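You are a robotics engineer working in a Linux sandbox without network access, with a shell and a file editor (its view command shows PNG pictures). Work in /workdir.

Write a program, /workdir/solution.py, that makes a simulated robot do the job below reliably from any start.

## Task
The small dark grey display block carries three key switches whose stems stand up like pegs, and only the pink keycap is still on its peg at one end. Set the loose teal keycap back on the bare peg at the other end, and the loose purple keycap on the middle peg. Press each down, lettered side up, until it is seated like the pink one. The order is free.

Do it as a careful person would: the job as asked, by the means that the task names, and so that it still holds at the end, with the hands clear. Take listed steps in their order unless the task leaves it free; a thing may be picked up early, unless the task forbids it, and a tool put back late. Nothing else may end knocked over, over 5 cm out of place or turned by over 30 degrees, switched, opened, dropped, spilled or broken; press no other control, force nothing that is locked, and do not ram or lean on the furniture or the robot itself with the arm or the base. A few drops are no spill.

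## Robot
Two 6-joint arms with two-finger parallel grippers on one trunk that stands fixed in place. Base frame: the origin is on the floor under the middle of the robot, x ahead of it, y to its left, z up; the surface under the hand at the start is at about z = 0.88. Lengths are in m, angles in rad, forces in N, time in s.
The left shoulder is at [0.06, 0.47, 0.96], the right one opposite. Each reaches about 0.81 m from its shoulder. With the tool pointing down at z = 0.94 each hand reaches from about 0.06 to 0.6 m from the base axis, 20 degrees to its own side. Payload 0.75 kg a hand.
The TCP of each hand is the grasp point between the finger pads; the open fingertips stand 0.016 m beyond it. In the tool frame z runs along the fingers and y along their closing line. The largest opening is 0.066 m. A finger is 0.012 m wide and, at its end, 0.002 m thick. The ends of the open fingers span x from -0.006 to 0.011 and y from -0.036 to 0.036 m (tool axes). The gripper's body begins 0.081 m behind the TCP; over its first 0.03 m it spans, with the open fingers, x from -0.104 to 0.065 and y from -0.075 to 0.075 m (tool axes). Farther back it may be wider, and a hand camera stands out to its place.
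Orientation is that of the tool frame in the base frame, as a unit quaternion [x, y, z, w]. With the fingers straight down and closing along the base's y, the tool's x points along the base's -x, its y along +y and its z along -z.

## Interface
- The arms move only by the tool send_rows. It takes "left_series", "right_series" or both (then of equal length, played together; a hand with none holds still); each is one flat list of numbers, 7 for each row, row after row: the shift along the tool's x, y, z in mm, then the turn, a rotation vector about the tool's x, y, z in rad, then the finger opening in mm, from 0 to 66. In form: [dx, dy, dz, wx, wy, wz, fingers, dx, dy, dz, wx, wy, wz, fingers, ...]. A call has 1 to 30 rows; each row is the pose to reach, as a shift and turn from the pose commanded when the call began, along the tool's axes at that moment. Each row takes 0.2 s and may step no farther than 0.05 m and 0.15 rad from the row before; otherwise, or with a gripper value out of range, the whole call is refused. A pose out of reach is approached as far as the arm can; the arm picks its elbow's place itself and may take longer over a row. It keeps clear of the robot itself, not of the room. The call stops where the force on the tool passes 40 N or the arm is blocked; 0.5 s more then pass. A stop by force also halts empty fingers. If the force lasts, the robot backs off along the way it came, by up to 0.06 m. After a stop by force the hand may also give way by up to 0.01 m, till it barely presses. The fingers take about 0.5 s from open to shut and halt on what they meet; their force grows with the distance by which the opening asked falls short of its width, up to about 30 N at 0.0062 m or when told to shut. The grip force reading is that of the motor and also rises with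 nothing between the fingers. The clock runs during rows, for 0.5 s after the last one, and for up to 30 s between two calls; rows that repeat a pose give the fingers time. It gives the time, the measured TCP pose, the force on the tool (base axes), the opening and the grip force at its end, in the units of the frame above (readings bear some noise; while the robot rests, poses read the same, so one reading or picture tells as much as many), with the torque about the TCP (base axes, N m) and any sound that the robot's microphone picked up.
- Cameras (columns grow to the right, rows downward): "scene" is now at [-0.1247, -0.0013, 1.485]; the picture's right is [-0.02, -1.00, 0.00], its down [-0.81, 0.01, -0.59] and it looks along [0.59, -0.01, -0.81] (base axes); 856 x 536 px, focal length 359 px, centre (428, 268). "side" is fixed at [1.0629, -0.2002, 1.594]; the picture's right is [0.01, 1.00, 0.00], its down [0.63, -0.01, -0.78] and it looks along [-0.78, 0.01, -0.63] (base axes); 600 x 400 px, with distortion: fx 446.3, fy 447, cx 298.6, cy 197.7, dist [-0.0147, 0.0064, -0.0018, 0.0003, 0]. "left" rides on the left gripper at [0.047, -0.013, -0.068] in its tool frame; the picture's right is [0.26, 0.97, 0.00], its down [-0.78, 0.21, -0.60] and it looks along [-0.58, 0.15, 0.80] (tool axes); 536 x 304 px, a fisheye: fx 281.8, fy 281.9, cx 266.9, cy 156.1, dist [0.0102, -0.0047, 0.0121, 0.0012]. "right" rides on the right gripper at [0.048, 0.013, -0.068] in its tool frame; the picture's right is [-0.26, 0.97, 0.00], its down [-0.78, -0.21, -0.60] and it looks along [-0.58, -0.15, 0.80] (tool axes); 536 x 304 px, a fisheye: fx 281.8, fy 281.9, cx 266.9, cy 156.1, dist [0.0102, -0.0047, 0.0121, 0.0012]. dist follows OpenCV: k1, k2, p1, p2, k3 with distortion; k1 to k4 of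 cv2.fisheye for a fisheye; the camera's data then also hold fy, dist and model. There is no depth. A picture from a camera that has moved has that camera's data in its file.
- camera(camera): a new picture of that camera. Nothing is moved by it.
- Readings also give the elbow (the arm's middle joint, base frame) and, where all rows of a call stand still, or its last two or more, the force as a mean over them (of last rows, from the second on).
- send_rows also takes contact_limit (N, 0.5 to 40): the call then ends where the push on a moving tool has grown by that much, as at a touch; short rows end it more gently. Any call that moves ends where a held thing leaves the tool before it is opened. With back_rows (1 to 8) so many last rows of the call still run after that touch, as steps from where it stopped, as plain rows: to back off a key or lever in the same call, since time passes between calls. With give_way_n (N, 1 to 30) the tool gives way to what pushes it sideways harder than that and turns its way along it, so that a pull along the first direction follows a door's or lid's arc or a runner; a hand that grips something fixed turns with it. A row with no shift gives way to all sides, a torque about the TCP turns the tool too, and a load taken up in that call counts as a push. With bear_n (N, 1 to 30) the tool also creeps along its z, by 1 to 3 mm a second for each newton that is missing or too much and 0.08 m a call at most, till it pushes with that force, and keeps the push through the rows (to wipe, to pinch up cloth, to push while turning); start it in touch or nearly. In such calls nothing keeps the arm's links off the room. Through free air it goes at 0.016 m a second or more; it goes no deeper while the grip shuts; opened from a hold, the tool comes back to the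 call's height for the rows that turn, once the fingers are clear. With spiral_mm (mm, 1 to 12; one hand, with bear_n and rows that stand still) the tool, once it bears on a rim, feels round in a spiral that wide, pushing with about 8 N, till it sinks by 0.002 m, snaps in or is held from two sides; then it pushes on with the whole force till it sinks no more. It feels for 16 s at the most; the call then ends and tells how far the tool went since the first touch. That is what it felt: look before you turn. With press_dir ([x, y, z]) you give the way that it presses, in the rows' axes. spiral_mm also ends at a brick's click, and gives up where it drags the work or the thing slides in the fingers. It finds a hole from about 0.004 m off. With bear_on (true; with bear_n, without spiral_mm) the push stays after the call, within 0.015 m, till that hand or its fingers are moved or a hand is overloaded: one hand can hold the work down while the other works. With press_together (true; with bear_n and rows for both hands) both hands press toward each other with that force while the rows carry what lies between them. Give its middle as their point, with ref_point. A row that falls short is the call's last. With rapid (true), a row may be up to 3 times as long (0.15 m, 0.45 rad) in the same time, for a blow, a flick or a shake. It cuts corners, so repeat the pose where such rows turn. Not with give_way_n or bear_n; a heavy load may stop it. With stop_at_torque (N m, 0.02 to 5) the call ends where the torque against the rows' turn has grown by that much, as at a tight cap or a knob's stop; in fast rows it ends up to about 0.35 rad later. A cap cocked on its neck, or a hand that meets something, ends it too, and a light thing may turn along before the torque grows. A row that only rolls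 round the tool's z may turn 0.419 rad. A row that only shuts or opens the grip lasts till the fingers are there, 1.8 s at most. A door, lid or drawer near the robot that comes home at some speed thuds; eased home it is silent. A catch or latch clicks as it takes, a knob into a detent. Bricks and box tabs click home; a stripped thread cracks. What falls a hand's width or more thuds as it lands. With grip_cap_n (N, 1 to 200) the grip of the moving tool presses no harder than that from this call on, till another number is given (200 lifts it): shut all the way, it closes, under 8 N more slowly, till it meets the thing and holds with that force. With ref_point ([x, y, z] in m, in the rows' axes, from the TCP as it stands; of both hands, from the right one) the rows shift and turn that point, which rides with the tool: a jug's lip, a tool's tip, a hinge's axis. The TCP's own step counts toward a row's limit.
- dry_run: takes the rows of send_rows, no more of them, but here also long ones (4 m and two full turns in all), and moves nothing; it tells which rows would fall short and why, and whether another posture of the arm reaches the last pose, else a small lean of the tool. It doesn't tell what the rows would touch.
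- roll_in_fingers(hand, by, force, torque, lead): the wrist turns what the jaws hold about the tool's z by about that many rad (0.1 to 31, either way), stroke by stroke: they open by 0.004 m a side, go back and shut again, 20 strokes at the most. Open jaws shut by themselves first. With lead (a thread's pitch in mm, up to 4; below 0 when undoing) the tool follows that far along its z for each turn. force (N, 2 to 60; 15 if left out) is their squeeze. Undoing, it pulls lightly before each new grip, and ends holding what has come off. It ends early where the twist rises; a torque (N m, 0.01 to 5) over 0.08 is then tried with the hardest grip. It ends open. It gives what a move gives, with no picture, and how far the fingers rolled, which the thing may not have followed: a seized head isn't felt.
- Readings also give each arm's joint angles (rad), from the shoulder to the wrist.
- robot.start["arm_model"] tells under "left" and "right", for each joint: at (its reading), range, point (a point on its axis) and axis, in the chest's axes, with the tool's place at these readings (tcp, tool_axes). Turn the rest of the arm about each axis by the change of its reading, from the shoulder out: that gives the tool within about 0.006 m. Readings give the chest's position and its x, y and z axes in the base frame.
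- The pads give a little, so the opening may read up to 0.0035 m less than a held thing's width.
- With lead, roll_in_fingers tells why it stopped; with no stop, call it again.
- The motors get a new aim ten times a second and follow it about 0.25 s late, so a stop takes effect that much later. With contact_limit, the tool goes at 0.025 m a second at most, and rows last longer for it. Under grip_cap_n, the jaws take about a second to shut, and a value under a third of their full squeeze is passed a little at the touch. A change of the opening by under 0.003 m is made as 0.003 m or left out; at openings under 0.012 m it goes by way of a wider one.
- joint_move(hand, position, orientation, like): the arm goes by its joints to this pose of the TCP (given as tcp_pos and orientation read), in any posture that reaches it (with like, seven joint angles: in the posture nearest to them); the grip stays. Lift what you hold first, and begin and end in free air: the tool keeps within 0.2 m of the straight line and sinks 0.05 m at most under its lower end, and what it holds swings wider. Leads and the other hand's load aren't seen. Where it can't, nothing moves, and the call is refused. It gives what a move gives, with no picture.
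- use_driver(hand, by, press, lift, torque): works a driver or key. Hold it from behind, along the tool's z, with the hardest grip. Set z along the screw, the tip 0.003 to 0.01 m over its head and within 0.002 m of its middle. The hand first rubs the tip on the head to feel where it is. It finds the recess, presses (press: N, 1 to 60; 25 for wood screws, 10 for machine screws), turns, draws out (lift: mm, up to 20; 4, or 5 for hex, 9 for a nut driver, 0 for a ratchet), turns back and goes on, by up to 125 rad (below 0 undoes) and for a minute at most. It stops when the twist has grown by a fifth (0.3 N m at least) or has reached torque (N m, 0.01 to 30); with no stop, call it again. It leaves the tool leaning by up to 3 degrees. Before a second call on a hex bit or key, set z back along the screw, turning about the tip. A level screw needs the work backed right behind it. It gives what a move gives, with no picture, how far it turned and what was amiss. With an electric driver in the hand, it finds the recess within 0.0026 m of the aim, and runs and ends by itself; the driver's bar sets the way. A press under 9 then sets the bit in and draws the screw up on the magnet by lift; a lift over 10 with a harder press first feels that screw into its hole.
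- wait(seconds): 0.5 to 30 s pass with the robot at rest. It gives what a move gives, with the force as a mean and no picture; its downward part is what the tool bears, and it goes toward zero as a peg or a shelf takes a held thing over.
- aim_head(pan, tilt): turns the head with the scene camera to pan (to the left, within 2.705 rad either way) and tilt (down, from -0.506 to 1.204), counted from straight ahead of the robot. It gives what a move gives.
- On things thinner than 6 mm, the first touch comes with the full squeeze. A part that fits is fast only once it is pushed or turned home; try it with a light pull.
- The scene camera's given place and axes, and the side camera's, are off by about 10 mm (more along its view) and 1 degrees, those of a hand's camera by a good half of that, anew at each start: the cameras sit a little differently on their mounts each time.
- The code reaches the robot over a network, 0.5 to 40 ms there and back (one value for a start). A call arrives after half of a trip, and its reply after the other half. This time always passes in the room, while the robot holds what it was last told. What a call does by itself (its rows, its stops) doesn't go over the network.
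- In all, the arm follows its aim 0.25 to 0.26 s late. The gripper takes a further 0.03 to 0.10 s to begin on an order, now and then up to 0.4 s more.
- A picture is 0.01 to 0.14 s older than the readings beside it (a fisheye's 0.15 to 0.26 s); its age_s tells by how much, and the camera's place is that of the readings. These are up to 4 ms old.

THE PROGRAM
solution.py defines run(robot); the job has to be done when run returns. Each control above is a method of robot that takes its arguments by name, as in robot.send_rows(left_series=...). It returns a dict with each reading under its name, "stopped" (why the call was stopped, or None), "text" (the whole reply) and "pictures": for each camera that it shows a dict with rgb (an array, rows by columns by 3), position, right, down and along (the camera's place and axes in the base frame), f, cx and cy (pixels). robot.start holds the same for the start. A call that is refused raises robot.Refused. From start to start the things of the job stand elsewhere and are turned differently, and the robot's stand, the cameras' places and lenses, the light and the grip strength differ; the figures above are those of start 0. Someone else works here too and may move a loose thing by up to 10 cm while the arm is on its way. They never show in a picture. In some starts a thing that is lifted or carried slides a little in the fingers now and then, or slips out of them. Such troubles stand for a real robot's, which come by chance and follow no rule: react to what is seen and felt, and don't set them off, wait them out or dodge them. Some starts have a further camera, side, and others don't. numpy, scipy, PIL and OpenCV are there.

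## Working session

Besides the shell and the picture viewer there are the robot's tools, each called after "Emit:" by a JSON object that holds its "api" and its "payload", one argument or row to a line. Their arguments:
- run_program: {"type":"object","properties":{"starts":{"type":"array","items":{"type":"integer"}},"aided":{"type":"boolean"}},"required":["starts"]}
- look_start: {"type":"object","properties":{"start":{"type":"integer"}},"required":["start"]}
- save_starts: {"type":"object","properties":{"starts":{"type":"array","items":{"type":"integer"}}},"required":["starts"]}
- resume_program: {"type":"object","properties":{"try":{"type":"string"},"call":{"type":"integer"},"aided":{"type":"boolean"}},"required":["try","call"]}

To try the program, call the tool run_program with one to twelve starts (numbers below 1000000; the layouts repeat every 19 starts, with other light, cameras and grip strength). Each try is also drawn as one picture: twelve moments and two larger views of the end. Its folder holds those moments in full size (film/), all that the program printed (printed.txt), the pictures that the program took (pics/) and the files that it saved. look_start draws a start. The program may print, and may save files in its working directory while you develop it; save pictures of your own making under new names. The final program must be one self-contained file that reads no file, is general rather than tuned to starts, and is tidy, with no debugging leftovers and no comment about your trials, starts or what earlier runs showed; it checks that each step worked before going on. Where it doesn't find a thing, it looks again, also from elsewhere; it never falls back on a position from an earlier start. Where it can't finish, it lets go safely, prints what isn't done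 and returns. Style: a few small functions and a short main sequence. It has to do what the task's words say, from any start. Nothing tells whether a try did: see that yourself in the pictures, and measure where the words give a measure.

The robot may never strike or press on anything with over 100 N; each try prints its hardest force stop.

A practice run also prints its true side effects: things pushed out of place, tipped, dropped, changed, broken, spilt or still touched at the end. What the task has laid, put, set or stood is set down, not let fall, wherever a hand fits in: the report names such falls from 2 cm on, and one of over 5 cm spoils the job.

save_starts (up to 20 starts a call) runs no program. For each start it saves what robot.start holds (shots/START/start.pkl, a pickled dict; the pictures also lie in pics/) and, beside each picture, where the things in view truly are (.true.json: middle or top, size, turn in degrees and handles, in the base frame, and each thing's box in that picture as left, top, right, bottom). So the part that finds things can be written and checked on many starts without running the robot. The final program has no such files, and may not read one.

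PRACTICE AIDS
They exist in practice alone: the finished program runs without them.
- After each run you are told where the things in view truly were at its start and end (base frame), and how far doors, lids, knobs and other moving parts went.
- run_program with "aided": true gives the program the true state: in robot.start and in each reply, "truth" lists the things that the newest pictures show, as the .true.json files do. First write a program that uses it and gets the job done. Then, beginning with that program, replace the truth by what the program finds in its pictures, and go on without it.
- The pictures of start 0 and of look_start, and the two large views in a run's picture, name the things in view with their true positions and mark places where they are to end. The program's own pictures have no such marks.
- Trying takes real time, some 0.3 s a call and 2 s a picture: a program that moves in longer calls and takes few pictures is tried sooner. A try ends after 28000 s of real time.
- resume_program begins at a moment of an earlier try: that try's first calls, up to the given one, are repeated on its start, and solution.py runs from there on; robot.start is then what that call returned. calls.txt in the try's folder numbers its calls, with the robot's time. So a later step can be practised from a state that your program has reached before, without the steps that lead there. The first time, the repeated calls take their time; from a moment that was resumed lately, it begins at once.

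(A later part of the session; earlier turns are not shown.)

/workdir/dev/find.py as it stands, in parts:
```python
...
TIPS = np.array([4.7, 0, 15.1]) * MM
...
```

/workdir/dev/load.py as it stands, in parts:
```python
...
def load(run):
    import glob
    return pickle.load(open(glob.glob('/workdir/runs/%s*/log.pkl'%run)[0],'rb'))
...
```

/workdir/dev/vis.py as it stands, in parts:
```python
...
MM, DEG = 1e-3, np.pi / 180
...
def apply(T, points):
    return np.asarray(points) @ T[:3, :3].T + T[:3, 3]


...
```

```bash
cd /workdir && cat dev/vis.py
```

```text
import copy
import time
from collections import namedtuple
from itertools import chain, product
from operator import itemgetter

import cv2
import numpy as np
from numpy.linalg import inv, norm
from scipy.spatial.transform import Rotation

first = itemgetter(0)
MM, DEG = 1e-3, np.pi / 180
BENCH_TINT = (0.14, -0.12)
HUES = {'teal': (180, 30, 0.35), 'purple': (60, 24, 0.35), 'pink': (12, 22, 0.24)}


def pose(R=np.eye(3), t=(0, 0, 0)):
    T = np.eye(4)
    T[:3, :3], T[:3, 3] = R, t
    return T


def shift(x=0.0, y=0.0, z=0.0):
    return pose(t=(x, y, z))


def turn(x=0.0, y=0.0, z=0.0):
    return pose(Rotation.from_rotvec([x, y, z]).as_matrix())


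def from_vector(v):
    return pose(Rotation.from_rotvec(v[3:]).as_matrix(), v[:3])


def to_vector(T):
    return np.r_[T[:3, 3], Rotation.from_matrix(T[:3, :3]).as_rotvec()]


def heading(T):
    return np.arctan2(T[1, 0], T[0, 0])


def wrap(angle):
    return (angle + np.pi) % (2 * np.pi) - np.pi


def quarter_turns(T):
    return [T @ turn(z=k * np.pi / 2) for k in range(4)]


def nearest_turn(T, like):
    return min(quarter_turns(T), key=lambda option: abs(wrap(heading(option) - heading(like))))


def apply(T, points):
    return np.asarray(points) @ T[:3, :3].T + T[:3, 3]


def unit(v):
    return v / np.maximum(norm(v, axis=-1, keepdims=True), 1e-12)


def ramp(x, none, full):
    return np.clip((x - none) / (full - none), 0, 1)


def sample(image, uv, kind=cv2.INTER_LINEAR):
    flat = uv.reshape(-1, uv.shape[-2], 2).astype(np.float32)
    parts = [cv2.remap(image, f[..., 0], f[..., 1], kind, borderMode=cv2.BORDER_REPLICATE)
             for f in np.array_split(flat, len(flat) // 30000 + 1)]
    return np.concatenate(parts).reshape(uv.shape[:-1] + image.shape[2:])


class Solid:
    """A convex body given by stacked rectangles: (z, x from, x to, y from, y to) in mm."""

    def __init__(self, kind, rings):
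        self.kind, top = kind, len(rings) - 1
        self.corners = MM * np.array([[x, y, z] for z, x0, x1, y0, y1 in rings
                                      for x, y in ((x1, y1), (x0, y1), (x0, y0), (x1, y0))])
        c = self.corners
        faces = [(4 * r + i, 4 * r + (i + 1) % 4, 4 * r + i + 4) for r in range(top) for i in range(4)]
        faces += [(0, 2, 1), (4 * top, 4 * top + 1, 4 * top + 2)]
        self.normals = unit(np.array([np.cross(c[j] - c[i], c[k] - c[i]) for i, j, k in faces]))
        self.normals *= np.sign(np.sum(self.normals * (c[[f[0] for f in faces]] - c.mean(0)), 1))[:, None]
        self.levels = np.sum(self.normals * c[[f[0] for f in faces]], 1)
        self.middles = np.array([c[np.abs(c @ n - d) < 1e-7].mean(0) for n, d in zip(self.normals, self.levels)])
        self.edges = [(4 * r + i, 4 * r + (i + 1) % 4, 4 * r + i - 4 if r else 4 * top,
                       4 * r + i if r < top else 4 * top + 1) for r in range(top + 1) for i in range(4)]
        self.edges += [(4 * r + i, 4 * r + i + 4, 4 * r + i, 4 * r + (i - 1) % 4)
                       for r in range(top) for i in range(4)]

    def placed(self, T):
        other = copy.copy(self)
        other.corners, other.middles, other.normals = apply(T, self.corners), apply(T, self.middles), self.normals @ T[:3, :3].T
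        other.levels = self.levels + other.normals @ T[:3, 3]
        return other

    def hides(self, eye, points, margin=0.7 * MM):
        slope = (points - eye) @ self.normals.T
        t = (self.levels + margin - self.normals @ eye) / np.where(slope == 0, 1e-12, slope)
        enter, leave = np.where(slope < 0, t, -np.inf).max(1), np.where(slope > 0, t, np.inf).min(1)
        return (enter < leave) & (enter < 1) & (leave > 0)


def tower(kind, x, *levels):
    return Solid(kind, [(z, x - w / 2, x + w / 2, -w / 2, w / 2) for z, w in levels])


def fingers(opening):
    half = opening / MM / 2
    return [Solid('finger', [(15.1, -0.1, 9.5, s * half, s * (half + 1.7)),
                             (-45.0, -22.0, 21.6, s * (half + 6.0), s * (half + 28.0))]) for s in (-1, 1)]


class View:
    """A picture with its lens model."""

    def __init__(self, picture):
        self.image = picture['rgb'].astype(np.float32)
        axes = np.array([picture['right'], picture['down'], picture['along']]).T
        self.pose = pose(Rotation.from_matrix(axes).as_matrix(), picture['position'])
        self.focal = np.array([picture['f'], picture.get('fy', picture['f'])])
        self.centre = np.array([picture['cx'], picture['cy']])
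        self.fisheye = picture['dist'] if picture.get('model') == 'fisheye' else None
        self.blockers = []
        logs = np.log(cv2.GaussianBlur(self.image, (0, 0), 0.7) + 5)
        tint, light = logs[..., [0, 2]] - logs[..., [1]], logs.mean(2)
        warmth = tint[..., 0] - tint[..., 1]
        lit = light > np.percentile(light, 50)
        bench = lit & (warmth > np.percentile(warmth[lit], 30))
        cast = np.median(tint[bench], 0) - BENCH_TINT
        self.tint = (tint - cast) @ np.array([1, 1j])
        self.balanced = self.image * np.exp(-np.r_[cast[0], 0, cast[1]]).astype(np.float32)
        self.warmth = self.balanced[..., 0] - self.balanced[..., 2]
        self.light = light - np.median(light[bench])
        self.maps = {}

    def map(self, name):
        """How much each pixel looks like a cap's colour, the dark block, a pale housing or the bench."""
        if name not in self.maps:
            warmth = (self.tint * np.exp(40j * DEG)).real
            if name in HUES:
                hue, width, least = HUES[name]
                off = np.abs(np.angle(self.tint * np.exp(-1j * hue * DEG))) / DEG
                m = ramp(off, width, width - 10) * ramp(np.abs(self.tint), 0.6 * least, least) * ramp(self.light, -1.7, -1.4)
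            elif name == 'grey':
                m = ramp(warmth, 0.10, 0.02) * ramp(np.abs(self.tint), 0.35, 0.25)
            elif name == 'pale':
                m = ramp(np.abs(self.tint), 0.2, 0.1) * ramp(self.light, -0.35, 0.05)
            else:
                m = ramp(warmth, 0.03, 0.12)
            self.maps[name] = m.astype(np.float32)
        return self.maps[name]

    def stain(self, colour):
        """The amount of a loose cap's colour in each pixel: none on the bench, the block or the fingers."""
        red, green, blue = np.moveaxis(self.balanced, 2, 0)
        return np.maximum(green - red if colour == 'teal' else blue - green, 0)

    def bend(self, angle):
        if self.fisheye is None:
            return np.tan(np.minimum(angle, 1.5))
        return angle * np.polyval([*self.fisheye[::-1], 1], angle ** 2)

    def project(self, points):
        angle = np.arctan2(norm(points[..., :2], axis=-1, keepdims=True), points[..., 2:])
        return unit(points[..., :2]) * self.bend(angle) * self.focal + self.centre

    def ray(self, uv):
        m = (np.asarray(uv) - self.centre) / self.focal
        angles = np.linspace(0, 1.4, 700)
        angle = np.interp(norm(m, axis=-1, keepdims=True), self.bend(angles), angles)
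        return np.concatenate([unit(m) * np.sin(angle), np.cos(angle)], -1)

    def shows(self, points):
        """Which of these points (camera frame) lie in the picture and behind nothing known."""
        uv = self.project(points)
        seen = (uv > 3).all(-1) & (uv < np.array(self.image.shape[1::-1]) - 4).all(-1)
        for T, solid in self.blockers:
            seen &= ~solid.hides(inv(T)[:3, 3], apply(inv(T), points))
        return seen


def outline(view, T, solids, inner):
    """Points on the visible edges: per edge its solid, points, direction and the side that is outside."""
    eye, found = inv(T)[:3, 3], []
    for solid in solids:
        if solid.kind == 'stem':
            continue
        front = solid.normals @ eye > solid.levels
        for number, (i, j, f, g) in enumerate(solid.edges):
            rim = front[f] != front[g]
            if not (rim or (inner and front[f] and solid.kind != 'block')) or (solid.kind == 'block' and number < 4):
                continue
            a, b = solid.corners[i], solid.corners[j]
            ends = view.project(apply(T, [a, b]))
            length = norm(ends[1] - ends[0])
            if length < 7:
                continue
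            t = np.linspace(2.5 / length, 1 - 2.5 / length, int((length - 5) / 2) + 1)
            points = a + t[:, None] * (b - a)
            seen = view.shows(apply(T, points))
            for other in solids:
                if other is not solid and other.kind != 'block':
                    seen &= ~other.hides(eye, points)
            middle = view.project(apply(T, np.array([(a + b) / 2, solid.middles[f], solid.middles[g],
                                                     solid.corners.mean(0)])))
            across = (middle[1:] - middle[0]) @ unit((ends[1] - ends[0])[::-1] * [-1, 1])
            if seen.sum() > 1 and (rim or np.abs(across[:2]).min() > 1.6):
                found.append((solid, points[seen], unit(b - a), -np.sign(across[2]) * rim, number, t[seen]))
    return found


def find_edge(view, T, points, direction, reach, polarity, image):
    """Where a straight edge truly lies in the picture: points, normals, contrast."""
    uv = view.project(apply(T, points))
    along = unit(view.project(apply(T, points + 0.1 * MM * direction)) - uv)
    normal = along[:, ::-1] * [-1, 1]
    offsets = np.arange(-reach - 1.75, reach + 1.76, 0.25)
    grid = uv[:, None] + offsets[:, None] * normal[:, None]
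    profile = sum(sample(image, grid + w * along[:, None], cv2.INTER_CUBIC) for w in (-0.5, 0.5)) / 2
    profile = profile.reshape(len(uv), len(offsets), -1)
    slope, offsets = profile[:, 6:] - profile[:, :-6], offsets[3:-3]
    strength = norm(slope, axis=2)
    if polarity:
        strength *= slope.sum(2) * polarity > 0
    rows, last = np.arange(len(uv)), len(offsets) - 1
    ends = np.arange(4, last - 3, 1 + int(reach > 2))
    a, b = [e.ravel() for e in np.meshgrid(ends, ends)]
    near = np.abs(a - b) <= 2 + 0.6 * norm(uv[-1] - uv[0])
    lines = np.round(a[near, None] + (b - a)[near, None] * np.linspace(0, 1, len(uv))).astype(int)
    line = lines[np.argmax((np.sqrt(strength[rows, lines]) * np.exp(-0.2 * (offsets[lines] / reach) ** 2)).sum(1))]
    window = np.abs(np.arange(last + 1) - line[:, None]) <= 3
    k = np.argmax(strength * window, 1).clip(1, last - 1)
    before, peak, after = strength[rows, k - 1], strength[rows, k], strength[rows, k + 1]
    fine = 0.125 * (before - after) / np.minimum(before - 2 * peak + after, -1e-6)
    peak = peak * (peak >= before) * (peak >= after)
    return uv + (offsets[k] + fine.clip(-0.25, 0.25))[:, None] * normal, normal, peak


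def adjust(view, T, prior, spread, points, targets, normals, weights, scale):
    """Robust least squares of a pose on edge points, held by a prior pose."""
    x = to_vector(inv(prior) @ T)

    def errors(x):
        return np.sum((view.project(apply(prior @ from_vector(x), points)) - targets) * normals, 1)

    for _ in range(5):
        e = errors(x)
        J = np.array([(errors(x + d) - e) / 1e-6 for d in 1e-6 * np.eye(6)]).T
        w = weights / (1 + (e / scale) ** 2) / max(scale, 0.6) ** 2
        H = J.T @ (w[:, None] * J) + np.diag(spread ** -2.0)
        x = x - np.linalg.solve(H, J.T @ (w * e) + x / spread ** 2)
    return prior @ from_vector(x), errors(x), H


POLARITY = {'block': 1, 'housing': -1}


def observe(view, T, solids, reach, image=None):
    parts = []
    for solid, points, direction, outside, number, t in outline(view, T, solids, reach <= 2):
        polarity = outside * (POLARITY.get(solid.kind, 0) if image is None else -1)
        source = image if image is not None else view.warmth if solid.kind == 'block' else view.image
        uv, normal, peak = find_edge(view, T, points, direction, reach, polarity, source)
        weight = peak ** 2 / (peak ** 2 + 12 ** 2) * (0.5 if solid.kind == 'block' else 1)
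        parts.append((points, uv, normal, weight, np.full(len(t), solids.index(solid)), np.full(len(t), number), t))
    return [np.concatenate(p) for p in zip(*parts)]


def fit(view, T, solids, spread, reaches, image=None, prior=None):
    """Refines the pose T (body to camera) on the body's edges; gives it with the share of edge points that agree."""
    prior = T if prior is None else prior
    for reach in reaches:
        seen = observe(view, T, solids, reach, image)
        if not seen or len(seen[0]) < 12:
            return T, 0.0
        T, errors, H = adjust(view, T, prior, np.asarray(spread), *seen[:4], max(0.35, reach / 4))
    return T, np.mean((np.abs(errors) < 0.7) & (seen[3] > 0.1))
```

```bash
cd /workdir && cat dev/find.py; cat dev/r3.py; cat dev/rs.sh dev/sl.sh; cat dev/t47.py
```

```text
from vis import *  # dev

BENCH = 0.88
PEGS = {'teal': -32, 'purple': 0, 'pink': 32}
LEGENDS = {'teal': ('Tab', 7.0, 3.3), 'purple': ('Fn', 6.9, 4.3)}
SEAT_HEIGHT, CAP_HEIGHT, TOP_SHIFT = 27.05, 8.15, 0.66
CAP = Solid('cap', [(0, -8.85, 8.85, -8.85, 8.85), (CAP_HEIGHT, TOP_SHIFT - 6.45, TOP_SHIFT + 6.45, -6.45, 6.45)])
PLAIN_CAP = tower('cap', 0, (0, 17.7), (CAP_HEIGHT, 12.9))
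ON_SIDE, UPSIDE_DOWN = 106.4 * DEG, np.pi
TIPS = np.array([4.7, 0, 15.1]) * MM
HELD_SPREAD = np.r_[3 * MM, 0.15 * MM, 0.15 * MM, 8 * DEG, 10 * DEG, 1.5 * DEG]


def seat(colour):
    """A seated cap's pose on the block; a cap's x points to the top of its letters."""
    return shift(PEGS[colour] * MM, 0, SEAT_HEIGHT * MM) @ turn(z=np.pi / 2)


def resting(roll):
    """The pose of a cap that is rolled so far about y and touches the ground, with the middle of its foot over the origin."""
    return shift(z=-apply(turn(y=roll), PLAIN_CAP.corners)[:, 2].min()) @ turn(y=roll)


def block_solids(capped):
    solids = [Solid('block', [(0, -49.6, 49.6, -19.6, 19.6), (14.7, -49.6, 49.6, -19.6, 19.6)])]
    for colour, x in PEGS.items():
        solids.append(tower('housing', x, (16.85, 14.95), (22.3, 10.6)))
        solids.append(CAP.placed(seat(colour)) if colour in capped else tower('stem', x, (22.3, 6), (26.2, 4)))
    return solids


def finger_edges(opening):
    """Lines along the outline of both fingertips (tool frame): points, direction, side that is outside."""
    lines = []
    for s in (-1, 1):
        y = s * opening / MM / 2
        for start, step, outside in (((9.5, y, 15.2), (-9.6, 0, -0.3), s), ((-0.1, y - s * 0.1, 14.9), (-8, s * 2.2, -22), s),
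                                     ((9.5, y + s * 1.7, 15.2), (4.4, s * 9.6, -22), -s)):
            lines.append((MM * (start + np.linspace(0.12, 0.88, 14)[:, None] * step), unit(np.array(step)), outside))
    return lines


def find_fingers(view, T, opening):
    """The true pose of the tool in its camera's frame, from the outline of the open fingers."""
    lines = finger_edges(opening)
    points = np.vstack([p for p, _, _ in lines])
    outward = np.vstack([s * unit(view.project(apply(T, p + MM * d)) - view.project(apply(T, p)))[:, ::-1] * [-1, 1]
                         for p, d, s in lines])
    steps = np.arange(-21, 21.1, 1.5) * MM
    moves = np.stack(np.meshgrid(steps, steps, steps), -1).reshape(-1, 3)
    uv, light = view.project(apply(T, points[::2]) + moves[:, None]), cv2.GaussianBlur(view.light, (0, 0), 1.5)
    contrast = sample(light, uv + 3 * outward[::2]) - sample(light, uv - 3 * outward[::2])
    prior = T = shift(*moves[np.argmax(contrast.clip(-0.6, 0.6).mean(1))]) @ T
    for reach in (5, 3, 2, 2):
        found = [find_edge(view, T, p, d, reach, s, view.image) for p, d, s in lines]
        uv, normals, peak = [np.concatenate(part) for part in zip(*found)]
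        T, errors, _ = adjust(view, T, prior, np.r_[[5 * MM] * 3, [0.3 * DEG] * 3], points, uv, normals,
                              1.0 * (peak > 15), reach / 4)
    return T, np.mean((np.abs(errors) < 0.8) & (peak > 15))


def blobs(view, colour, height):
    """Cap-sized patches of a colour: their rays' points at that height (base frame), areas over the expected, masks."""
    count, labels, stats, centres = cv2.connectedComponentsWithStats((view.map(colour) > 0.5).astype(np.uint8))
    found = []
    for k in range(1, count):
        ray = view.pose[:3, :3] @ view.ray(centres[k])
        if ray[2] < -0.2 and stats[k, 4] > 8:
            distance = (height - view.pose[2, 3]) / ray[2]
            size = stats[k, 4] / (view.focal[0] * 17 * MM / distance) ** 2
            point = view.pose[:3, 3] + distance * ray
            if 0.15 < size < 2.2 and 0.15 < point[0] < 0.68 and abs(point[1]) < 0.42:
                found.append((point, size, labels == k))
    return sorted(found, key=lambda blob: abs(np.log(blob[1])))


def block_marks(capped):
    """Points on and about the block, by what they should look like."""
    top = [(x, y, 14.7) for x in range(-46, 47, 4) for y in (-16, -12, 12, 16)]
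    top += [(x, y, 14.7) for x in (-46, -16, 16, 46) for y in range(-8, 9, 4)]
    around = [(x, y, 12) for x in range(-48, 49, 6) for y in (-25, 25)] + [(x, y, 12) for x in (-55, 55) for y in range(-18, 19, 6)]
    marks = [('grey', 2, top), ('bench', 1, around)]
    for colour, x in PEGS.items():
        ring = [(x + a, b) for a in (-4.5, 0, 4.5) for b in (-4.5, 0, 4.5) if a or b]
        marks.append((colour, 1, [(*p, 35.2) for p in ring]) if colour in capped else ('pale', 0.5, [(*p, 22.3) for p in ring]))
    return [(name, weight, MM * np.array(points)) for name, weight, points in marks]


def best_block(view, poses, capped):
    """Of these poses (base frame) the one at which the picture looks most like the block, and how much so."""
    poses, solids = inv(view.pose) @ np.array(poses), block_solids(capped)[1:]
    middle, score, total = poses[len(poses) // 2], 0, 0
    for name, weight, points in block_marks(capped):
        cloud = np.einsum('nij,kj->nki', poses[:, :3, :3], points) + poses[:, None, :3, 3]
        seen = view.shows(cloud.reshape(-1, 3)).reshape(cloud.shape[:2])
        score += weight * np.where(seen, sample(view.map(name), view.project(cloud)), 0.45).mean(1)
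        total += weight
    return view.pose @ poses[np.argmax(score)], score.max() / total


def spot_block(view, capped):
    """The block's rough pose from its pink cap, wherever it is in the picture."""
    options = [best_block(view, [shift(*point) @ turn(z=yaw) @ shift(z=-4.5 * MM) @ inv(seat('pink'))
                                 for yaw in np.arange(0, 360, 3) * DEG], capped)
               for point, _, _ in blobs(view, 'pink', BENCH + 31.4 * MM)[:8]]
    return max(options, key=lambda option: option[1], default=(None, 0))


def edge_search(view, T, solids, span):
    """The poses within a span of this one (camera frame) whose edges lie on most contrast, the best first."""
    edges, step = outline(view, T, solids, True), 1.6 if span > 5 * MM else 1
    if not edges:
        return []
    points = np.vstack([edge[1] for edge in edges])[::2]
    directions = np.vstack([np.tile(edge[2], (len(edge[1]), 1)) for edge in edges])[::2]
    along = unit(view.project(apply(T, points + 0.1 * MM * directions)) - view.project(apply(T, points)))
    across, image = 1.5 * step * along[:, ::-1] * [-1, 1], cv2.GaussianBlur(np.log(view.image + 10), (0, 0), step)
    moves, ray = np.arange(-span, span + 1e-6, step * MM), unit(inv(T)[:3, 3])
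    turns = [pose(turn(z=a * DEG)[:3, :3], depth * MM * ray) for depth in range(-6, 7, 3) for a in np.arange(-4, 4.1) * (2.5 if span > 5 * MM else 1)]
    poses = (T @ np.array([shift(x, y) for x in moves for y in moves])[:, None] @ turns).reshape(-1, 4, 4)
    uv = view.project(np.einsum('nij,kj->nki', poses[:, :3, :3], points) + poses[:, None, :3, 3])
    contrast = norm(sample(image, uv + across) - sample(image, uv - across), axis=-1)
    return poses[np.argsort(-np.minimum(contrast, 0.35).mean(1))[:30:6]]


def track_block(view, guess, capped, span):
    """The block's fine pose within a span of a guess, and the share of its edges that agree."""
    solids, best = block_solids(capped), (guess, 0)
    for start in edge_search(view, inv(view.pose) @ guess, solids, span):
        T, agree = fit(view, start, solids, np.r_[[10 * MM] * 3, 2 * DEG, 2 * DEG, 4 * DEG], (4, 3, 2, 2, 1.5))
        if agree > best[1]:
            best = view.pose @ T, agree
        if agree > 0.72:
            break
    return best


def patch(view, colour, mask):
    """A blob as a smooth filled picture."""
    filled = np.zeros(mask.shape, np.uint8)
    cv2.fillConvexPoly(filled, cv2.convexHull(cv2.findNonZero(mask.astype(np.uint8))), 100)
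    return cv2.GaussianBlur(filled.astype(np.float32), (0, 0), 1.2)


def face_points(half):
    steps = np.arange(-half, half + 0.01, 0.25)
    return MM * np.stack(np.broadcast_arrays(steps[None], steps[:, None], CAP_HEIGHT), -1)


def lettering(view, T, half=4.5):
    """The cap's top, seen square on, with its shading taken out."""
    light = np.log(view.image[..., :2].sum(2) + 20)
    detail = cv2.GaussianBlur(light, (0, 0), 0.8) - cv2.GaussianBlur(light, (0, 0), 1.8)
    face = sample(detail, view.project(apply(T, face_points(half))), cv2.INTER_CUBIC)
    return (face - face.mean()) / (face.std() + 1e-6)


def legend(colour):
    """The word on a cap, drawn as 'lettering' shows it."""
    word, width, height = LEGENDS[colour]
    ink = cv2.putText(np.zeros((160, 300), np.uint8), word, (20, 120), cv2.FONT_HERSHEY_SIMPLEX, 3.5, 255, 15)
    x, y, w, h = cv2.boundingRect(ink)
    points = face_points(4.5)[..., :2] / MM
    uv = np.stack([x + w * (0.5 - points[..., 1] / width), y + h * (0.5 - points[..., 0] / height)], -1)
    face = sample(cv2.GaussianBlur(ink.astype(np.float32), (0, 0), 4), uv)
    return cv2.GaussianBlur(face, (0, 0), 1.2) - cv2.GaussianBlur(face, (0, 0), 3)


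def read_legend(view, T, colour):
    """The quarter turn of this pose at which the cap's word reads the right way up, and how clearly it does."""
    options = [(cv2.matchTemplate(lettering(view, option @ shift(TOP_SHIFT * MM), 6), legend(colour), cv2.TM_CCOEFF_NORMED).max(), option)
               for option in quarter_turns(T)]
    return max(options, key=first)[::-1]


def fit_loose_cap(view, colour, level, roll, yaws):
    """The place of a cap that rests on the bench (tilted as 'level' is) at this roll, and how well the picture bears it out."""
    body, options = PLAIN_CAP.placed(resting(roll)) if roll else CAP, []
    middle = body.corners.mean(0)
    for point, _, mask in blobs(view, colour, level[2, 3] + middle[2])[:2]:
        for yaw in yaws:
            T = inv(view.pose) @ pose(level[:3, :3], point) @ turn(z=yaw * DEG) @ shift(*-middle)
            T, _ = fit(view, T, [body], np.r_[[15 * MM] * 3, 1 * DEG, 1 * DEG, 20 * DEG], (6, 3), patch(view, colour, mask))
            T = T if roll else read_legend(view, T, colour)[0]
            T, agree = fit(view, T, [body], np.r_[[10 * MM] * 3, 2 * DEG, 2 * DEG, 10 * DEG], (2.5, 2, 2, 1.5))
            T, clear = (T, agree) if roll else read_legend(view, T, colour)
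            if agree > 0.6 and abs((view.pose @ T)[2, 3] - BENCH) < 17 * MM:
                options.append((view.pose @ T, (agree + clear) / 2))
    return max(options, key=itemgetter(1), default=(None, 0))


def lettering_marks(view, T, letters):
    """Where the letters' strokes truly lie in the picture (points, places, normals, weights), and the likeness."""
    points, face = face_points(4.5), lettering(view, T)
    uv = view.project(apply(T, points))
    steps = np.stack([np.gradient(uv, axis=1), np.gradient(uv, axis=0)], -2)
    slope = np.linalg.solve(steps, np.stack(np.gradient((face + letters) / 2)[::-1], -1)[..., None])[..., 0]
    steep = norm(slope, axis=-1)
    use = steep > 0.35 * steep.max()
    normals = unit(slope[use])
    places = uv[use] + ((letters - face)[use] / steep[use])[:, None] * normals
    return (points[use], places, normals, 0.3 * (steep[use] / steep.max()) ** 2), np.mean(face * letters)


def foot_marks(view, T, colour, reach):
    """Where the near edge of the cap's foot truly lies in the picture, going by the cap's colour alone."""
    along = np.array([0, 1.0, 0])
    points = MM * (np.array([-8.85, 0, 0]) + np.linspace(-7.5, 7.5, 24)[:, None] * along)
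    uv, normals, peak = find_edge(view, T, points, along, reach, 0, view.stain(colour))
    return points, uv, normals, peak ** 2 / (peak ** 2 + 8 ** 2)


class Likeness:
    """How a cap looked just before it was gripped; finds it again in the fingers."""

    def __init__(self, view, T, colour):
        self.colour, self.letters = colour, lettering(view, T)
        points, uv, normals, _ = foot_marks(view, T, colour, 2)
        self.fringe = np.median(np.sum((uv - view.project(apply(T, points))) * normals, 1))

    def find(self, view, expected):
        """The cap's pose (camera frame) and how like itself it looks there."""
        match = cv2.matchTemplate(lettering(view, expected, 10.5), self.letters, cv2.TM_CCOEFF_NORMED)
        x, y = (np.array(cv2.minMaxLoc(match)[3]) - 24) * 0.25
        T = expected @ shift(x * MM, 0, 0) @ turn(x=-y / CAP_HEIGHT)
        for reach in (6, 3, 2, 1.5, 1.5):
            marks, likeness = lettering_marks(view, T, self.letters)
            points, uv, normals, weights = foot_marks(view, T, self.colour, reach)
            marks = [np.concatenate(pair) for pair in zip(marks, (points, uv - self.fringe * normals, normals, weights))]
            T, _, _ = adjust(view, T, expected, HELD_SPREAD, *marks, max(0.5, reach / 4))
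        return T, likeness
from job import *  # dev
_press_on, _left = press_on, {}
def press_on(hold, block, place, capped):
    arm = hold.arm
    key = len(capped)
    if key in _left:
        return _press_on(hold, block, place, capped)
    _left[key] = 1
    rng = np.random.default_rng(int(abs(arm.tool[0, 3]) * 1e5) % 9973)
    block, drop = hover(hold, block, place, capped)
    across = abs(place[1, 0]) > 0.7
    kind = rng.integers(4)
    p = place.copy()
    if kind == 0:
        p[:3, 3] += np.r_[rng.uniform(-3, 3, 2), 3] * MM
    elif kind == 1:
        p[:3, 3] += np.r_[rng.uniform(-14, 14), rng.uniform(-12, 12), 3] * MM
    elif kind == 2:
        p[:3, 3] += np.r_[rng.uniform(-8, 8), rng.choice([-1, 1]) * rng.uniform(7, 16), 1] * MM
    elif across:
        p[:3, 3] = np.r_[rng.uniform(-45, 45), rng.choice([-1, 1]) * 31, 4] * MM
    else:
        p[:3, 3] = np.r_[-61, rng.uniform(-15, 15), 4] * MM
    note('DROP', kind=int(kind), p=p[:3, 3] / MM)
    arm.travel(hold.tool_at(block @ p, 40 * MM if kind == 3 else 12 * MM), 45 * MM)
    arm.settle(hold.tool_at(block @ p, 0), 2 * MM, 2 * MM, 2)
    arm.set_grip(26)
    arm.move(shift(z=45 * MM) @ arm.tool)
    arm.opening = 0
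    raise Trouble('dropped on purpose')
python3 /workdir/dev/res.py "$@" | sed 's/TROUBLE/T/g; s/the block was not seen where it had been}/NOBLOCK/g; s/the fingers did not come to lie round it}/NOROUND/g; s/it was not seen lying flat where it had been}/NOFLAT/g; s/dropped on purpose}//g; s/(left hand): the held thing/SLIP/g; s/(right hand): the held thing/SLIP/g; s/the fingers did not close on it}/NOCLOSE/g; s/it no longer lay as it had}/MOVED/g; s/snapped/S/g' | cut -c1-1100
# short log
for r in "$@"; do for d in /workdir/runs/$r*; do echo "== $d"; grep -v "^[0-9]* \(look\|settle\|send\)" $d/log.txt | cut -c1-170; done; done
# all righting carries: what happened after the grip
from load import *
import glob
for d in sorted(glob.glob('/workdir/runs/02[4-9]_*')+glob.glob('/workdir/runs/03*')):
    try: L=pickle.load(open(d+'/log.pkl','rb'))
    except Exception: continue
    for i,e in enumerate(L):
        if e['tag']=='plan' and 'roll' in e and np.size(e['roll'])==2 and e['roll'][0]:
            out=[];on=False
            for f in L[i+1:]:
                if f['tag']=='survey': break
                if f['tag']=='aside': last=f['miss']
                if f['tag']=='send' and f['options'].get('grip_cap_n')==3: on=True
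                if on and f['tag']=='send' and f['side']==e['side']:
                    out.append('%.1f@%.0f%s'%(f['opening']/MM,f['tool'][2,3]/MM-880,'!' if f['reply']['stopped'] else ''))
                    if f['opening']>.025 or f['opening']<.001: break
            if on: print(d[14:],i,'roll',np.round(e['roll']),'lean %.0f'%e['lean'],np.round(last[:3],1),' '.join(out))
```

```bash
cd /workdir/dev && python3 t47.py | cut -c1-230; cat devlog.py; cat load.py
```

```text
025_start13 14 roll [106.  50.] lean -20 [-1.1 -0.6  1. ] 17.0@12 17.0@12 17.0@72 17.0@74 17.0@74 17.0@66 17.0@24 17.0@14 17.0@14 27.8@14
026_start3 13 roll [-180. -112.] lean 36 [ 0.9 -0.3 -0.5] 17.8@24 17.3@24 17.3@70 16.8@70 16.8@71 16.8@70 16.8@71 16.8@75 16.8@71 16.8@66 16.8@28 16.8@33 16.8@17 16.8@17 16.8@20 27.8@20
026_start3 174 roll [106.  50.] lean -20 [0.6 0.5 0.3] 17.3@25 17.3@25 17.3@63 17.3@70 17.0@78 17.0@39 17.0@26 17.0@25 27.8@26
026_start3 381 roll [-180. -112.] lean 36 [ 0.   1.  -0.5] 17.3@26 17.3@26 17.3@78 17.3@80 17.3@80 17.3@79 17.3@79 17.3@82 17.3@80 17.3@78 17.3@32 17.3@35 17.3@19 17.3@18 17.3@19 28.3@18
030_start23 92 roll [-106.  -50.] lean 24 [-0.1 -0.9 -0.4] 18.0@18 18.0@18 18.0@78 18.0@72 18.0@69 18.0@21 18.0@14 18.0@14 27.5@14
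031_start2 359 roll [-106. -106.] lean -4 [-0.9 -1.2  1.1] 18.3@25 18.0@25 17.7@67 16.8@74 16.8@41 16.8@36 17.1@23 17.1@23 27.9@23
031_start2 437 roll [-106.  -50.] lean 24 [-0.5 -0.5  0.4] 17.7@22 17.7@21 18.0@71 0.0@72!
031_start2 543 roll [-106. -106.] lean 4 [ 0.3 -0.2  0.3] 17.4@23 17.4@23 17.7@68 0.0@70!
031_start2 612 roll [-180. -112.] lean 36 [ 0.9  1.6 -0.5] 17.4@23 17.4@23 17.4@74 17.1@73 17.1@32 17.1@16 17.1@13 17.1@14 27.9@14
031_start2 686 roll [106.  50.] lean -20 [ 0.3  0.8 -0.5] 17.4@19 17.4@19 17.4@72 17.4@73 17.1@74 17.1@30 17.1@21 17.1@21 28.2@21
032_start0 1134 roll [106.  50.] lean -20 [-1.1 -2.8  0.1] 17.0@22 17.0@22 0.0@72!
032_start2 133 roll [180. 112.] lean -32 [-2.1  1.1 -0.3] 17.4@17 17.4@17 0.0@71!
032_start2 184 roll [180. 112.] lean -32 [-1.1 -1.2 -0.1] 17.7@17 17.7@17 17.4@69 16.8@77 16.8@77 16.5@34 16.5@21 16.5@21 28.5@21
032_start2 300 roll [106.  50.] lean -20 [ 0.6  0.8 -0.5] 18.0@17 18.0@17 17.4@71 17.1@74 17.1@29 17.1@21 17.1@21 27.6@21
032_start7 336 roll [-106.  -50.] lean 24 [-1.  -0.  -1.4] 17.8@16 17.6@16 17.6@76 17.6@68 17.6@67 17.6@65 17.6@20 17.6@18 17.6@18 27.4@18
032_start7 417 roll [-180. -112.] lean 36 [ 2.5  1.3 -0.2] 17.5@17 17.5@17 17.5@62 17.2@66 17.2@65 17.2@23 17.2@15 17.2@15 28.1@15
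032_start7 470 roll [-106.  -50.] lean 24 [ 0.6 -1.6  0.3] 17.6@20 17.6@20 17.6@72 17.6@59 17.4@20 17.3@15 17.4@15 28.2@15
032_start8 88 roll [180. 112.] lean -32 [-1.1 -2.3  0.2] 17.6@18 17.6@18 17.6@64 17.6@74 17.6@77 17.6@35 17.6@22 17.6@23 27.5@23
032_start8 130 roll [106.  50.] lean -20 [ 0.9 -0.5 -0.5] 17.0@12 17.0@12 17.0@69 17.0@75 17.0@75 17.0@68 17.0@25 17.0@22 17.0@23 28.2@24
032_start8 187 roll [180. 112.] lean -32 [ 0.3 -0.3  0.1] 15.0@12 15.0@12 0.0@51!
032_start9 174 roll [106.  50.] lean -20 [ 2.1 -1.1 -1. ] 17.6@14 17.6@14 17.6@69 17.6@74 17.6@73 17.6@30 17.6@18 17.6@19 27.5@19
033_start32 121 roll [-180. -112.] lean 36 [ 0.6 -2.  -0.5] 17.3@17 17.3@17 0.0@69!
033_start36 49 roll [-106.  -50.] lean 24 [ 0.4  2.7 -0.5] 16.0@20 16.0@20 16.0@76 16.0@67 16.0@24 15.8@16 15.8@17 27.7@16
033_start42 136 roll [180. 112.] lean -32 [-0.5  2.   0.6] 17.5@14 17.5@14 0.0@73!
033_start42 222 roll [-180. -112.] lean 36 [ 0.7  0.9 -0.4] 16.8@17 16.8@17 16.8@63 16.8@60 0.0@24!
034_start44 307 roll [106.  50.] lean -28 [1.2 0.6 2.2] 17.3@10 17.3@10 17.3@67 17.3@75 17.3@78 17.3@68 17.3@26 17.3@16 17.3@16 28.3@16
034_start44 493 roll [-180. -112.] lean 36 [ 0.  -1.7 -0.3] 17.5@21 17.5@21 0.0@78!
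034_start46 125 roll [-180. -112.] lean 36 [ 0.6 -1.1 -0.5] 17.5@20 17.5@20 17.5@74 17.5@74 17.5@72 17.5@26 17.5@12 17.3@11 17.5@11 28.3@12
034_start46 179 roll [-106.  -50.] lean 24 [-0.3  1.5 -0.5] 17.7@23 17.7@23 17.9@65 17.5@65 17.5@24 17.5@10 17.5@10 27.4@11
034_start46 521 roll [180. 112.] lean -32 [-1.8  0.3 -0.2] 17.7@18 17.5@18 17.3@68 17.3@77 17.3@79 17.3@32 17.5@23 17.3@24 28.3@23
034_start46 593 roll [106.  50.] lean -20 [ 1.5  0.8 -0.8] 17.7@14 17.5@14 17.3@71 17.3@74 17.3@76 17.3@69 17.3@27 17.5@21 17.5@22 28.3@22
034_start53 202 roll [106.  50.] lean -20 [ 1.8 -0.1  0.4] 17.4@10 17.6@10 17.6@74 17.4@70 17.4@71 17.4@65 17.4@21 17.2@8 17.2@8 28.2@7
034_start57 118 roll [180. 112.] lean -32 [-0.6  2.6  0.5] 17.6@16 17.6@16 0.0@71!
import pickle as _pickle, time as _time
_LOG = []
def note(tag, arm=None, **k):
    e = dict(tag=tag, **k)
    if arm is not None:
        e.update(side=arm.side, tool=arm.tool.copy(), aim=arm.aim.copy(), mount=arm.mount.copy(), opening=arm.opening, joints=arm.joints.copy(),
                 reply={a: b for a, b in arm.reply.items() if a not in ('pictures', 'truth')})
    if 'view' in e:
        v = e['view']
        e['view'] = dict(rgb=v.image.astype('uint8'), pose=v.pose.copy(), focal=v.focal, centre=v.centre, fisheye=v.fisheye)
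    _LOG.append(e)
    show = {a: (np.round(b, 2).tolist() if isinstance(b, (np.ndarray, float)) else b) for a, b in k.items() if a not in ('view', 'truth', 'capped') and not (isinstance(b, np.ndarray) and b.shape == (4, 4))}
    line = '%d %s' % (len(_LOG) - 1, tag)
    if tag == 'send':
        r, s = arm.reply, arm.side
        line += ' %s t%.1f p%s lag%s F%s op%.1f g%s %s' % (s[0], r['clock'], np.round(arm.tool[:3, 3] * 1000, 1).tolist(), np.round((arm.tool - arm.aim)[:3, 3] * 1000, 1).tolist(), r[s + '_ft_force'], arm.opening * 1000, r[s + '_gripper_force'], r['stopped'] or '')
        extra = {a: b for a, b in r.items() if not a.startswith(('left', 'right', 'chest', 'head')) and a not in ('pictures', 'truth', 'text', 'clock', 'stopped')}
        show = {**show['options'], **extra}
    with open('log.txt', 'a') as f: f.write(line + ' ' + (str(show).replace("'", '') if show else '') + '\n')
def _save():
    _pickle.dump(_LOG, open('log.pkl', 'wb'))
_run = run
def run(robot):
    try:
        _run(robot)
    finally:
        _save()
import pickle, numpy as np
from arm import *
def load(run):
    import glob
    return pickle.load(open(glob.glob('/workdir/runs/%s*/log.pkl'%run)[0],'rb'))
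def view_of(e):
    d=e['view']; P=d['pose']
    pic=dict(rgb=d['rgb'],right=P[:3,0],down=P[:3,1],along=P[:3,2],position=P[:3,3],f=d['focal'][0],fy=d['focal'][1],cx=d['centre'][0],cy=d['centre'][1],dist=d['fisheye'],model='fisheye' if d['fisheye'] is not None else None)
    v=View(pic)
    if 'mount' in e and d['fisheye'] is not None: v.blockers=[(inv(e['mount']),f) for f in fingers(e['opening'])]
    return v
def show(T): 
    v=to_vector(T); return '%s %s'%(np.round(v[:3]/MM,2),np.round(v[3:]/DEG,2))
np.set_printoptions(suppress=True,linewidth=160)
```

```bash
cd /workdir/dev && cat > t48.py <<'E'
# all losses: where in the carry, from what height, how far the cap went
from load import *
import glob
n=0
for d in sorted(glob.glob('/workdir/runs/02[4-9]_*')+glob.glob('/workdir/runs/03*')):
    try: L=pickle.load(open(d+'/log.pkl','rb'))
    except Exception: continue
    rows=[];anyloss=False
    for i,e in enumerate(L):
        if e['tag']=='plan' and 'roll' in e and np.size(e['roll'])==2:
            on=False;k=0;lost=None;prev=None;t0=None
            for j,f in enumerate(L[i+1:],i+1):
                if f['tag']=='survey': break
                if f['tag']=='send' and f['side']==e['side']:
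                    if f['options'].get('grip_cap_n')==5: on=True;t0=f['reply']['clock'];g=f['tool']
                    elif on:
                        k+=1
                        if f['reply']['stopped'] and 'held' in f['reply']['stopped']: lost=f;break
                        if f['opening']>.025: break
                    prev=f
            if on and lost:
                anyloss=True
                nxt=[f for f in L[j:] if f['tag']=='survey' and f['caps']]
                tip=apply(lost['tool'],TIPS)
                dist=min((norm(np.array(v)-tip[:2]) for v in nxt[0]['caps'].values()),default=-1) if nxt else -1
                rows.append('  roll %4.0f lean %3.0f LOST call %d t+%.1f z %.0f (from %.0f) went %.0f heard %s'%(e['roll'][0],e['lean'],k,lost['reply']['clock']-t0,tip[2]/MM-880,apply(prev['tool'],TIPS)[2]/MM-880,dist/MM,lost['reply'].get('heard')))
            elif on: rows.append('  roll %4.0f kept %d calls'%(e['roll'][0],k))
    if anyloss:
        print(d[14:], 'kept:',[r[7:11].strip() for r in rows if 'kept' in r]);print('\n'.join(r for r in rows if 'LOST' in r))
E
python3 t48.py | cut -c1-130
```

```text
026_start3 kept: ['-180', '0', '106', '0', '-180']
  roll    0 lean   4 LOST call 1 t+2.6 z 52 (from 4) went 10 heard None
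  roll    0 lean   4 LOST call 2 t+6.6 z 53 (from 55) went 46 heard None
027_start23 kept: ['0', '0']
  roll    0 lean   8 LOST call 5 t+15.3 z 39 (from 35) went 19 heard None
027_start24 kept: ['0', '0']
  roll    0 lean   0 LOST call 1 t+2.2 z 54 (from 2) went 9 heard None
027_start27 kept: ['0', '0']
  roll    0 lean   0 LOST call 2 t+4.8 z 49 (from 54) went 22 heard None
  roll    0 lean -12 LOST call 2 t+6.4 z 40 (from 47) went 31 heard None
027_start30 kept: ['0', '0']
  roll    0 lean   0 LOST call 2 t+4.7 z 51 (from 52) went 46 heard None
030_start23 kept: ['0', '-106', '0', '0']
  roll    0 lean   8 LOST call 3 t+8.7 z 16 (from 51) went 13 heard None
031_start2 kept: ['0', '0', '-106', '-180', '106', '0', '0', '0']
  roll    0 lean  20 LOST call 2 t+8.8 z 55 (from 55) went 68 heard None
  roll -106 lean  24 LOST call 2 t+2.9 z 56 (from 56) went 32 heard None
  roll -106 lean   4 LOST call 2 t+2.4 z 54 (from 52) went 19 heard None
  roll    0 lean   0 LOST call 3 t+6.8 z 65 (from 59) went 139 heard None
031_start5 kept: ['0', '0', '0', '0', '0', '0']
  roll    0 lean -16 LOST call 2 t+5.8 z 23 (from 36) went 30 heard None
  roll    0 lean   0 LOST call 1 t+1.8 z 53 (from 3) went 8 heard None
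032_start0 kept: ['0', '0', '0', '0', '0']
  roll    0 lean  16 LOST call 3 t+8.0 z 56 (from 54) went 25 heard None
  roll    0 lean  16 LOST call 1 t+1.8 z 25 (from 4) went 14 heard None
  roll    0 lean  16 LOST call 1 t+2.1 z 22 (from 4) went 16 heard None
  roll    0 lean  16 LOST call 1 t+1.8 z 26 (from 6) went 14 heard None
  roll    0 lean  16 LOST call 1 t+1.6 z 23 (from 4) went 15 heard None
  roll    0 lean   0 LOST call 3 t+7.2 z 57 (from 56) went 32 heard None
  roll    0 lean  12 LOST call 4 t+13.2 z 33 (from 38) went 97 heard None
  roll  106 lean -20 LOST call 1 t+2.4 z 60 (from 11) went 11 heard None
032_start1 kept: ['0', '0', '0', '0', '0', '0']
  roll    0 lean   0 LOST call 1 t+2.1 z 20 (from 1) went 17 heard None
032_start2 kept: ['0', '0', '180', '0', '106', '0', '0', '0']
  roll  180 lean -32 LOST call 1 t+2.5 z 61 (from 6) went 16 heard None
  roll    0 lean   0 LOST call 2 t+4.7 z 50 (from 54) went 79 heard None
032_start7 kept: ['0', '-106', '-180', '-106', '0']
  roll    0 lean   0 LOST call 2 t+5.0 z 56 (from 54) went 69 heard None
  roll    0 lean   0 LOST call 2 t+4.1 z 53 (from 52) went 16 heard None
  roll    0 lean   0 LOST call 6 t+14.7 z 44 (from 40) went 27 heard None
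  roll    0 lean -12 LOST call 3 t+10.9 z 55 (from 53) went 70 heard thud
  roll    0 lean   0 LOST call 2 t+3.5 z 54 (from 53) went 110 heard None
032_start8 kept: ['0', '180', '106', '0', '0', '0', '0', '0', '0']
  roll  180 lean -32 LOST call 1 t+1.8 z 40 (from 2) went 36 heard None
032_start9 kept: ['0', '0', '106', '0', '0', '0', '0']
  roll    0 lean -16 LOST call 5 t+13.4 z 2 (from 17) went 13 heard None
033_start32 kept: ['0', '0', '0']
  roll    0 lean  24 LOST call 2 t+5.4 z 50 (from 48) went 77 heard None
  roll -180 lean  36 LOST call 1 t+2.6 z 54 (from 2) went 32 heard None
033_start36 kept: ['-106', '0', '0']
  roll    0 lean   0 LOST call 2 t+3.5 z 52 (from 52) went 111 heard None
  roll    0 lean   0 LOST call 2 t+4.0 z 58 (from 55) went 2 heard None
  roll    0 lean  12 LOST call 1 t+2.4 z 51 (from 1) went 12 heard None
033_start40 kept: ['0', '0']
  roll    0 lean   0 LOST call 1 t+2.2 z 55 (from 4) went 7 heard None
033_start42 kept: ['0', '0', '0', '0', '0']
  roll    0 lean   8 LOST call 11 t+30.0 z 40 (from 37) went 38 heard None
  roll  180 lean -32 LOST call 1 t+2.3 z 63 (from 4) went 22 heard None
  roll -180 lean  36 LOST call 3 t+10.1 z 15 (from 51) went 17 heard None
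034_start44 kept: ['0', '0', '106', '0', '0']
  roll    0 lean   0 LOST call 2 t+4.9 z 52 (from 53) went 56 heard None
  roll    0 lean   0 LOST call 1 t+2.2 z 54 (from -0) went 17 heard None
  roll    0 lean   0 LOST call 6 t+17.9 z 36 (from 38) went 35 heard None
  roll    0 lean   0 LOST call 2 t+7.0 z 55 (from 55) went 68 heard None
  roll -180 lean  36 LOST call 1 t+2.9 z 63 (from 6) went 72 heard None
  roll    0 lean   0 LOST call 1 t+2.3 z 57 (from 1) went 38 heard None
034_start46 kept: ['0', '-180', '-106', '0', '0', '180', '106', '0']
  roll    0 lean   4 LOST call 2 t+4.2 z 58 (from 56) went 13 heard None
  roll    0 lean   0 LOST call 2 t+4.4 z 49 (from 49) went 61 heard None
  roll    0 lean   0 LOST call 6 t+17.3 z 39 (from 39) went 33 heard None
034_start48 kept: ['0', '0']
  roll    0 lean   0 LOST call 1 t+2.3 z 56 (from 2) went 32 heard None
034_start53 kept: ['0', '0', '106', '0', '0', '0', '0']
  roll    0 lean   4 LOST call 2 t+6.0 z 57 (from 56) went 46 heard None
  roll    0 lean  16 LOST call 3 t+9.6 z 54 (from 37) went 16 heard None
034_start57 kept: ['0', '0']
  roll    0 lean  12 LOST call 2 t+3.4 z 49 (from 50) went 170 heard None
  roll  180 lean -32 LOST call 1 t+2.3 z 61 (from 6) went 269 heard thud
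034_start76 kept: ['0', '0', '0']
  roll    0 lean -20 LOST call 2 t+3.6 z 47 (from 47) went 65 heard None
```

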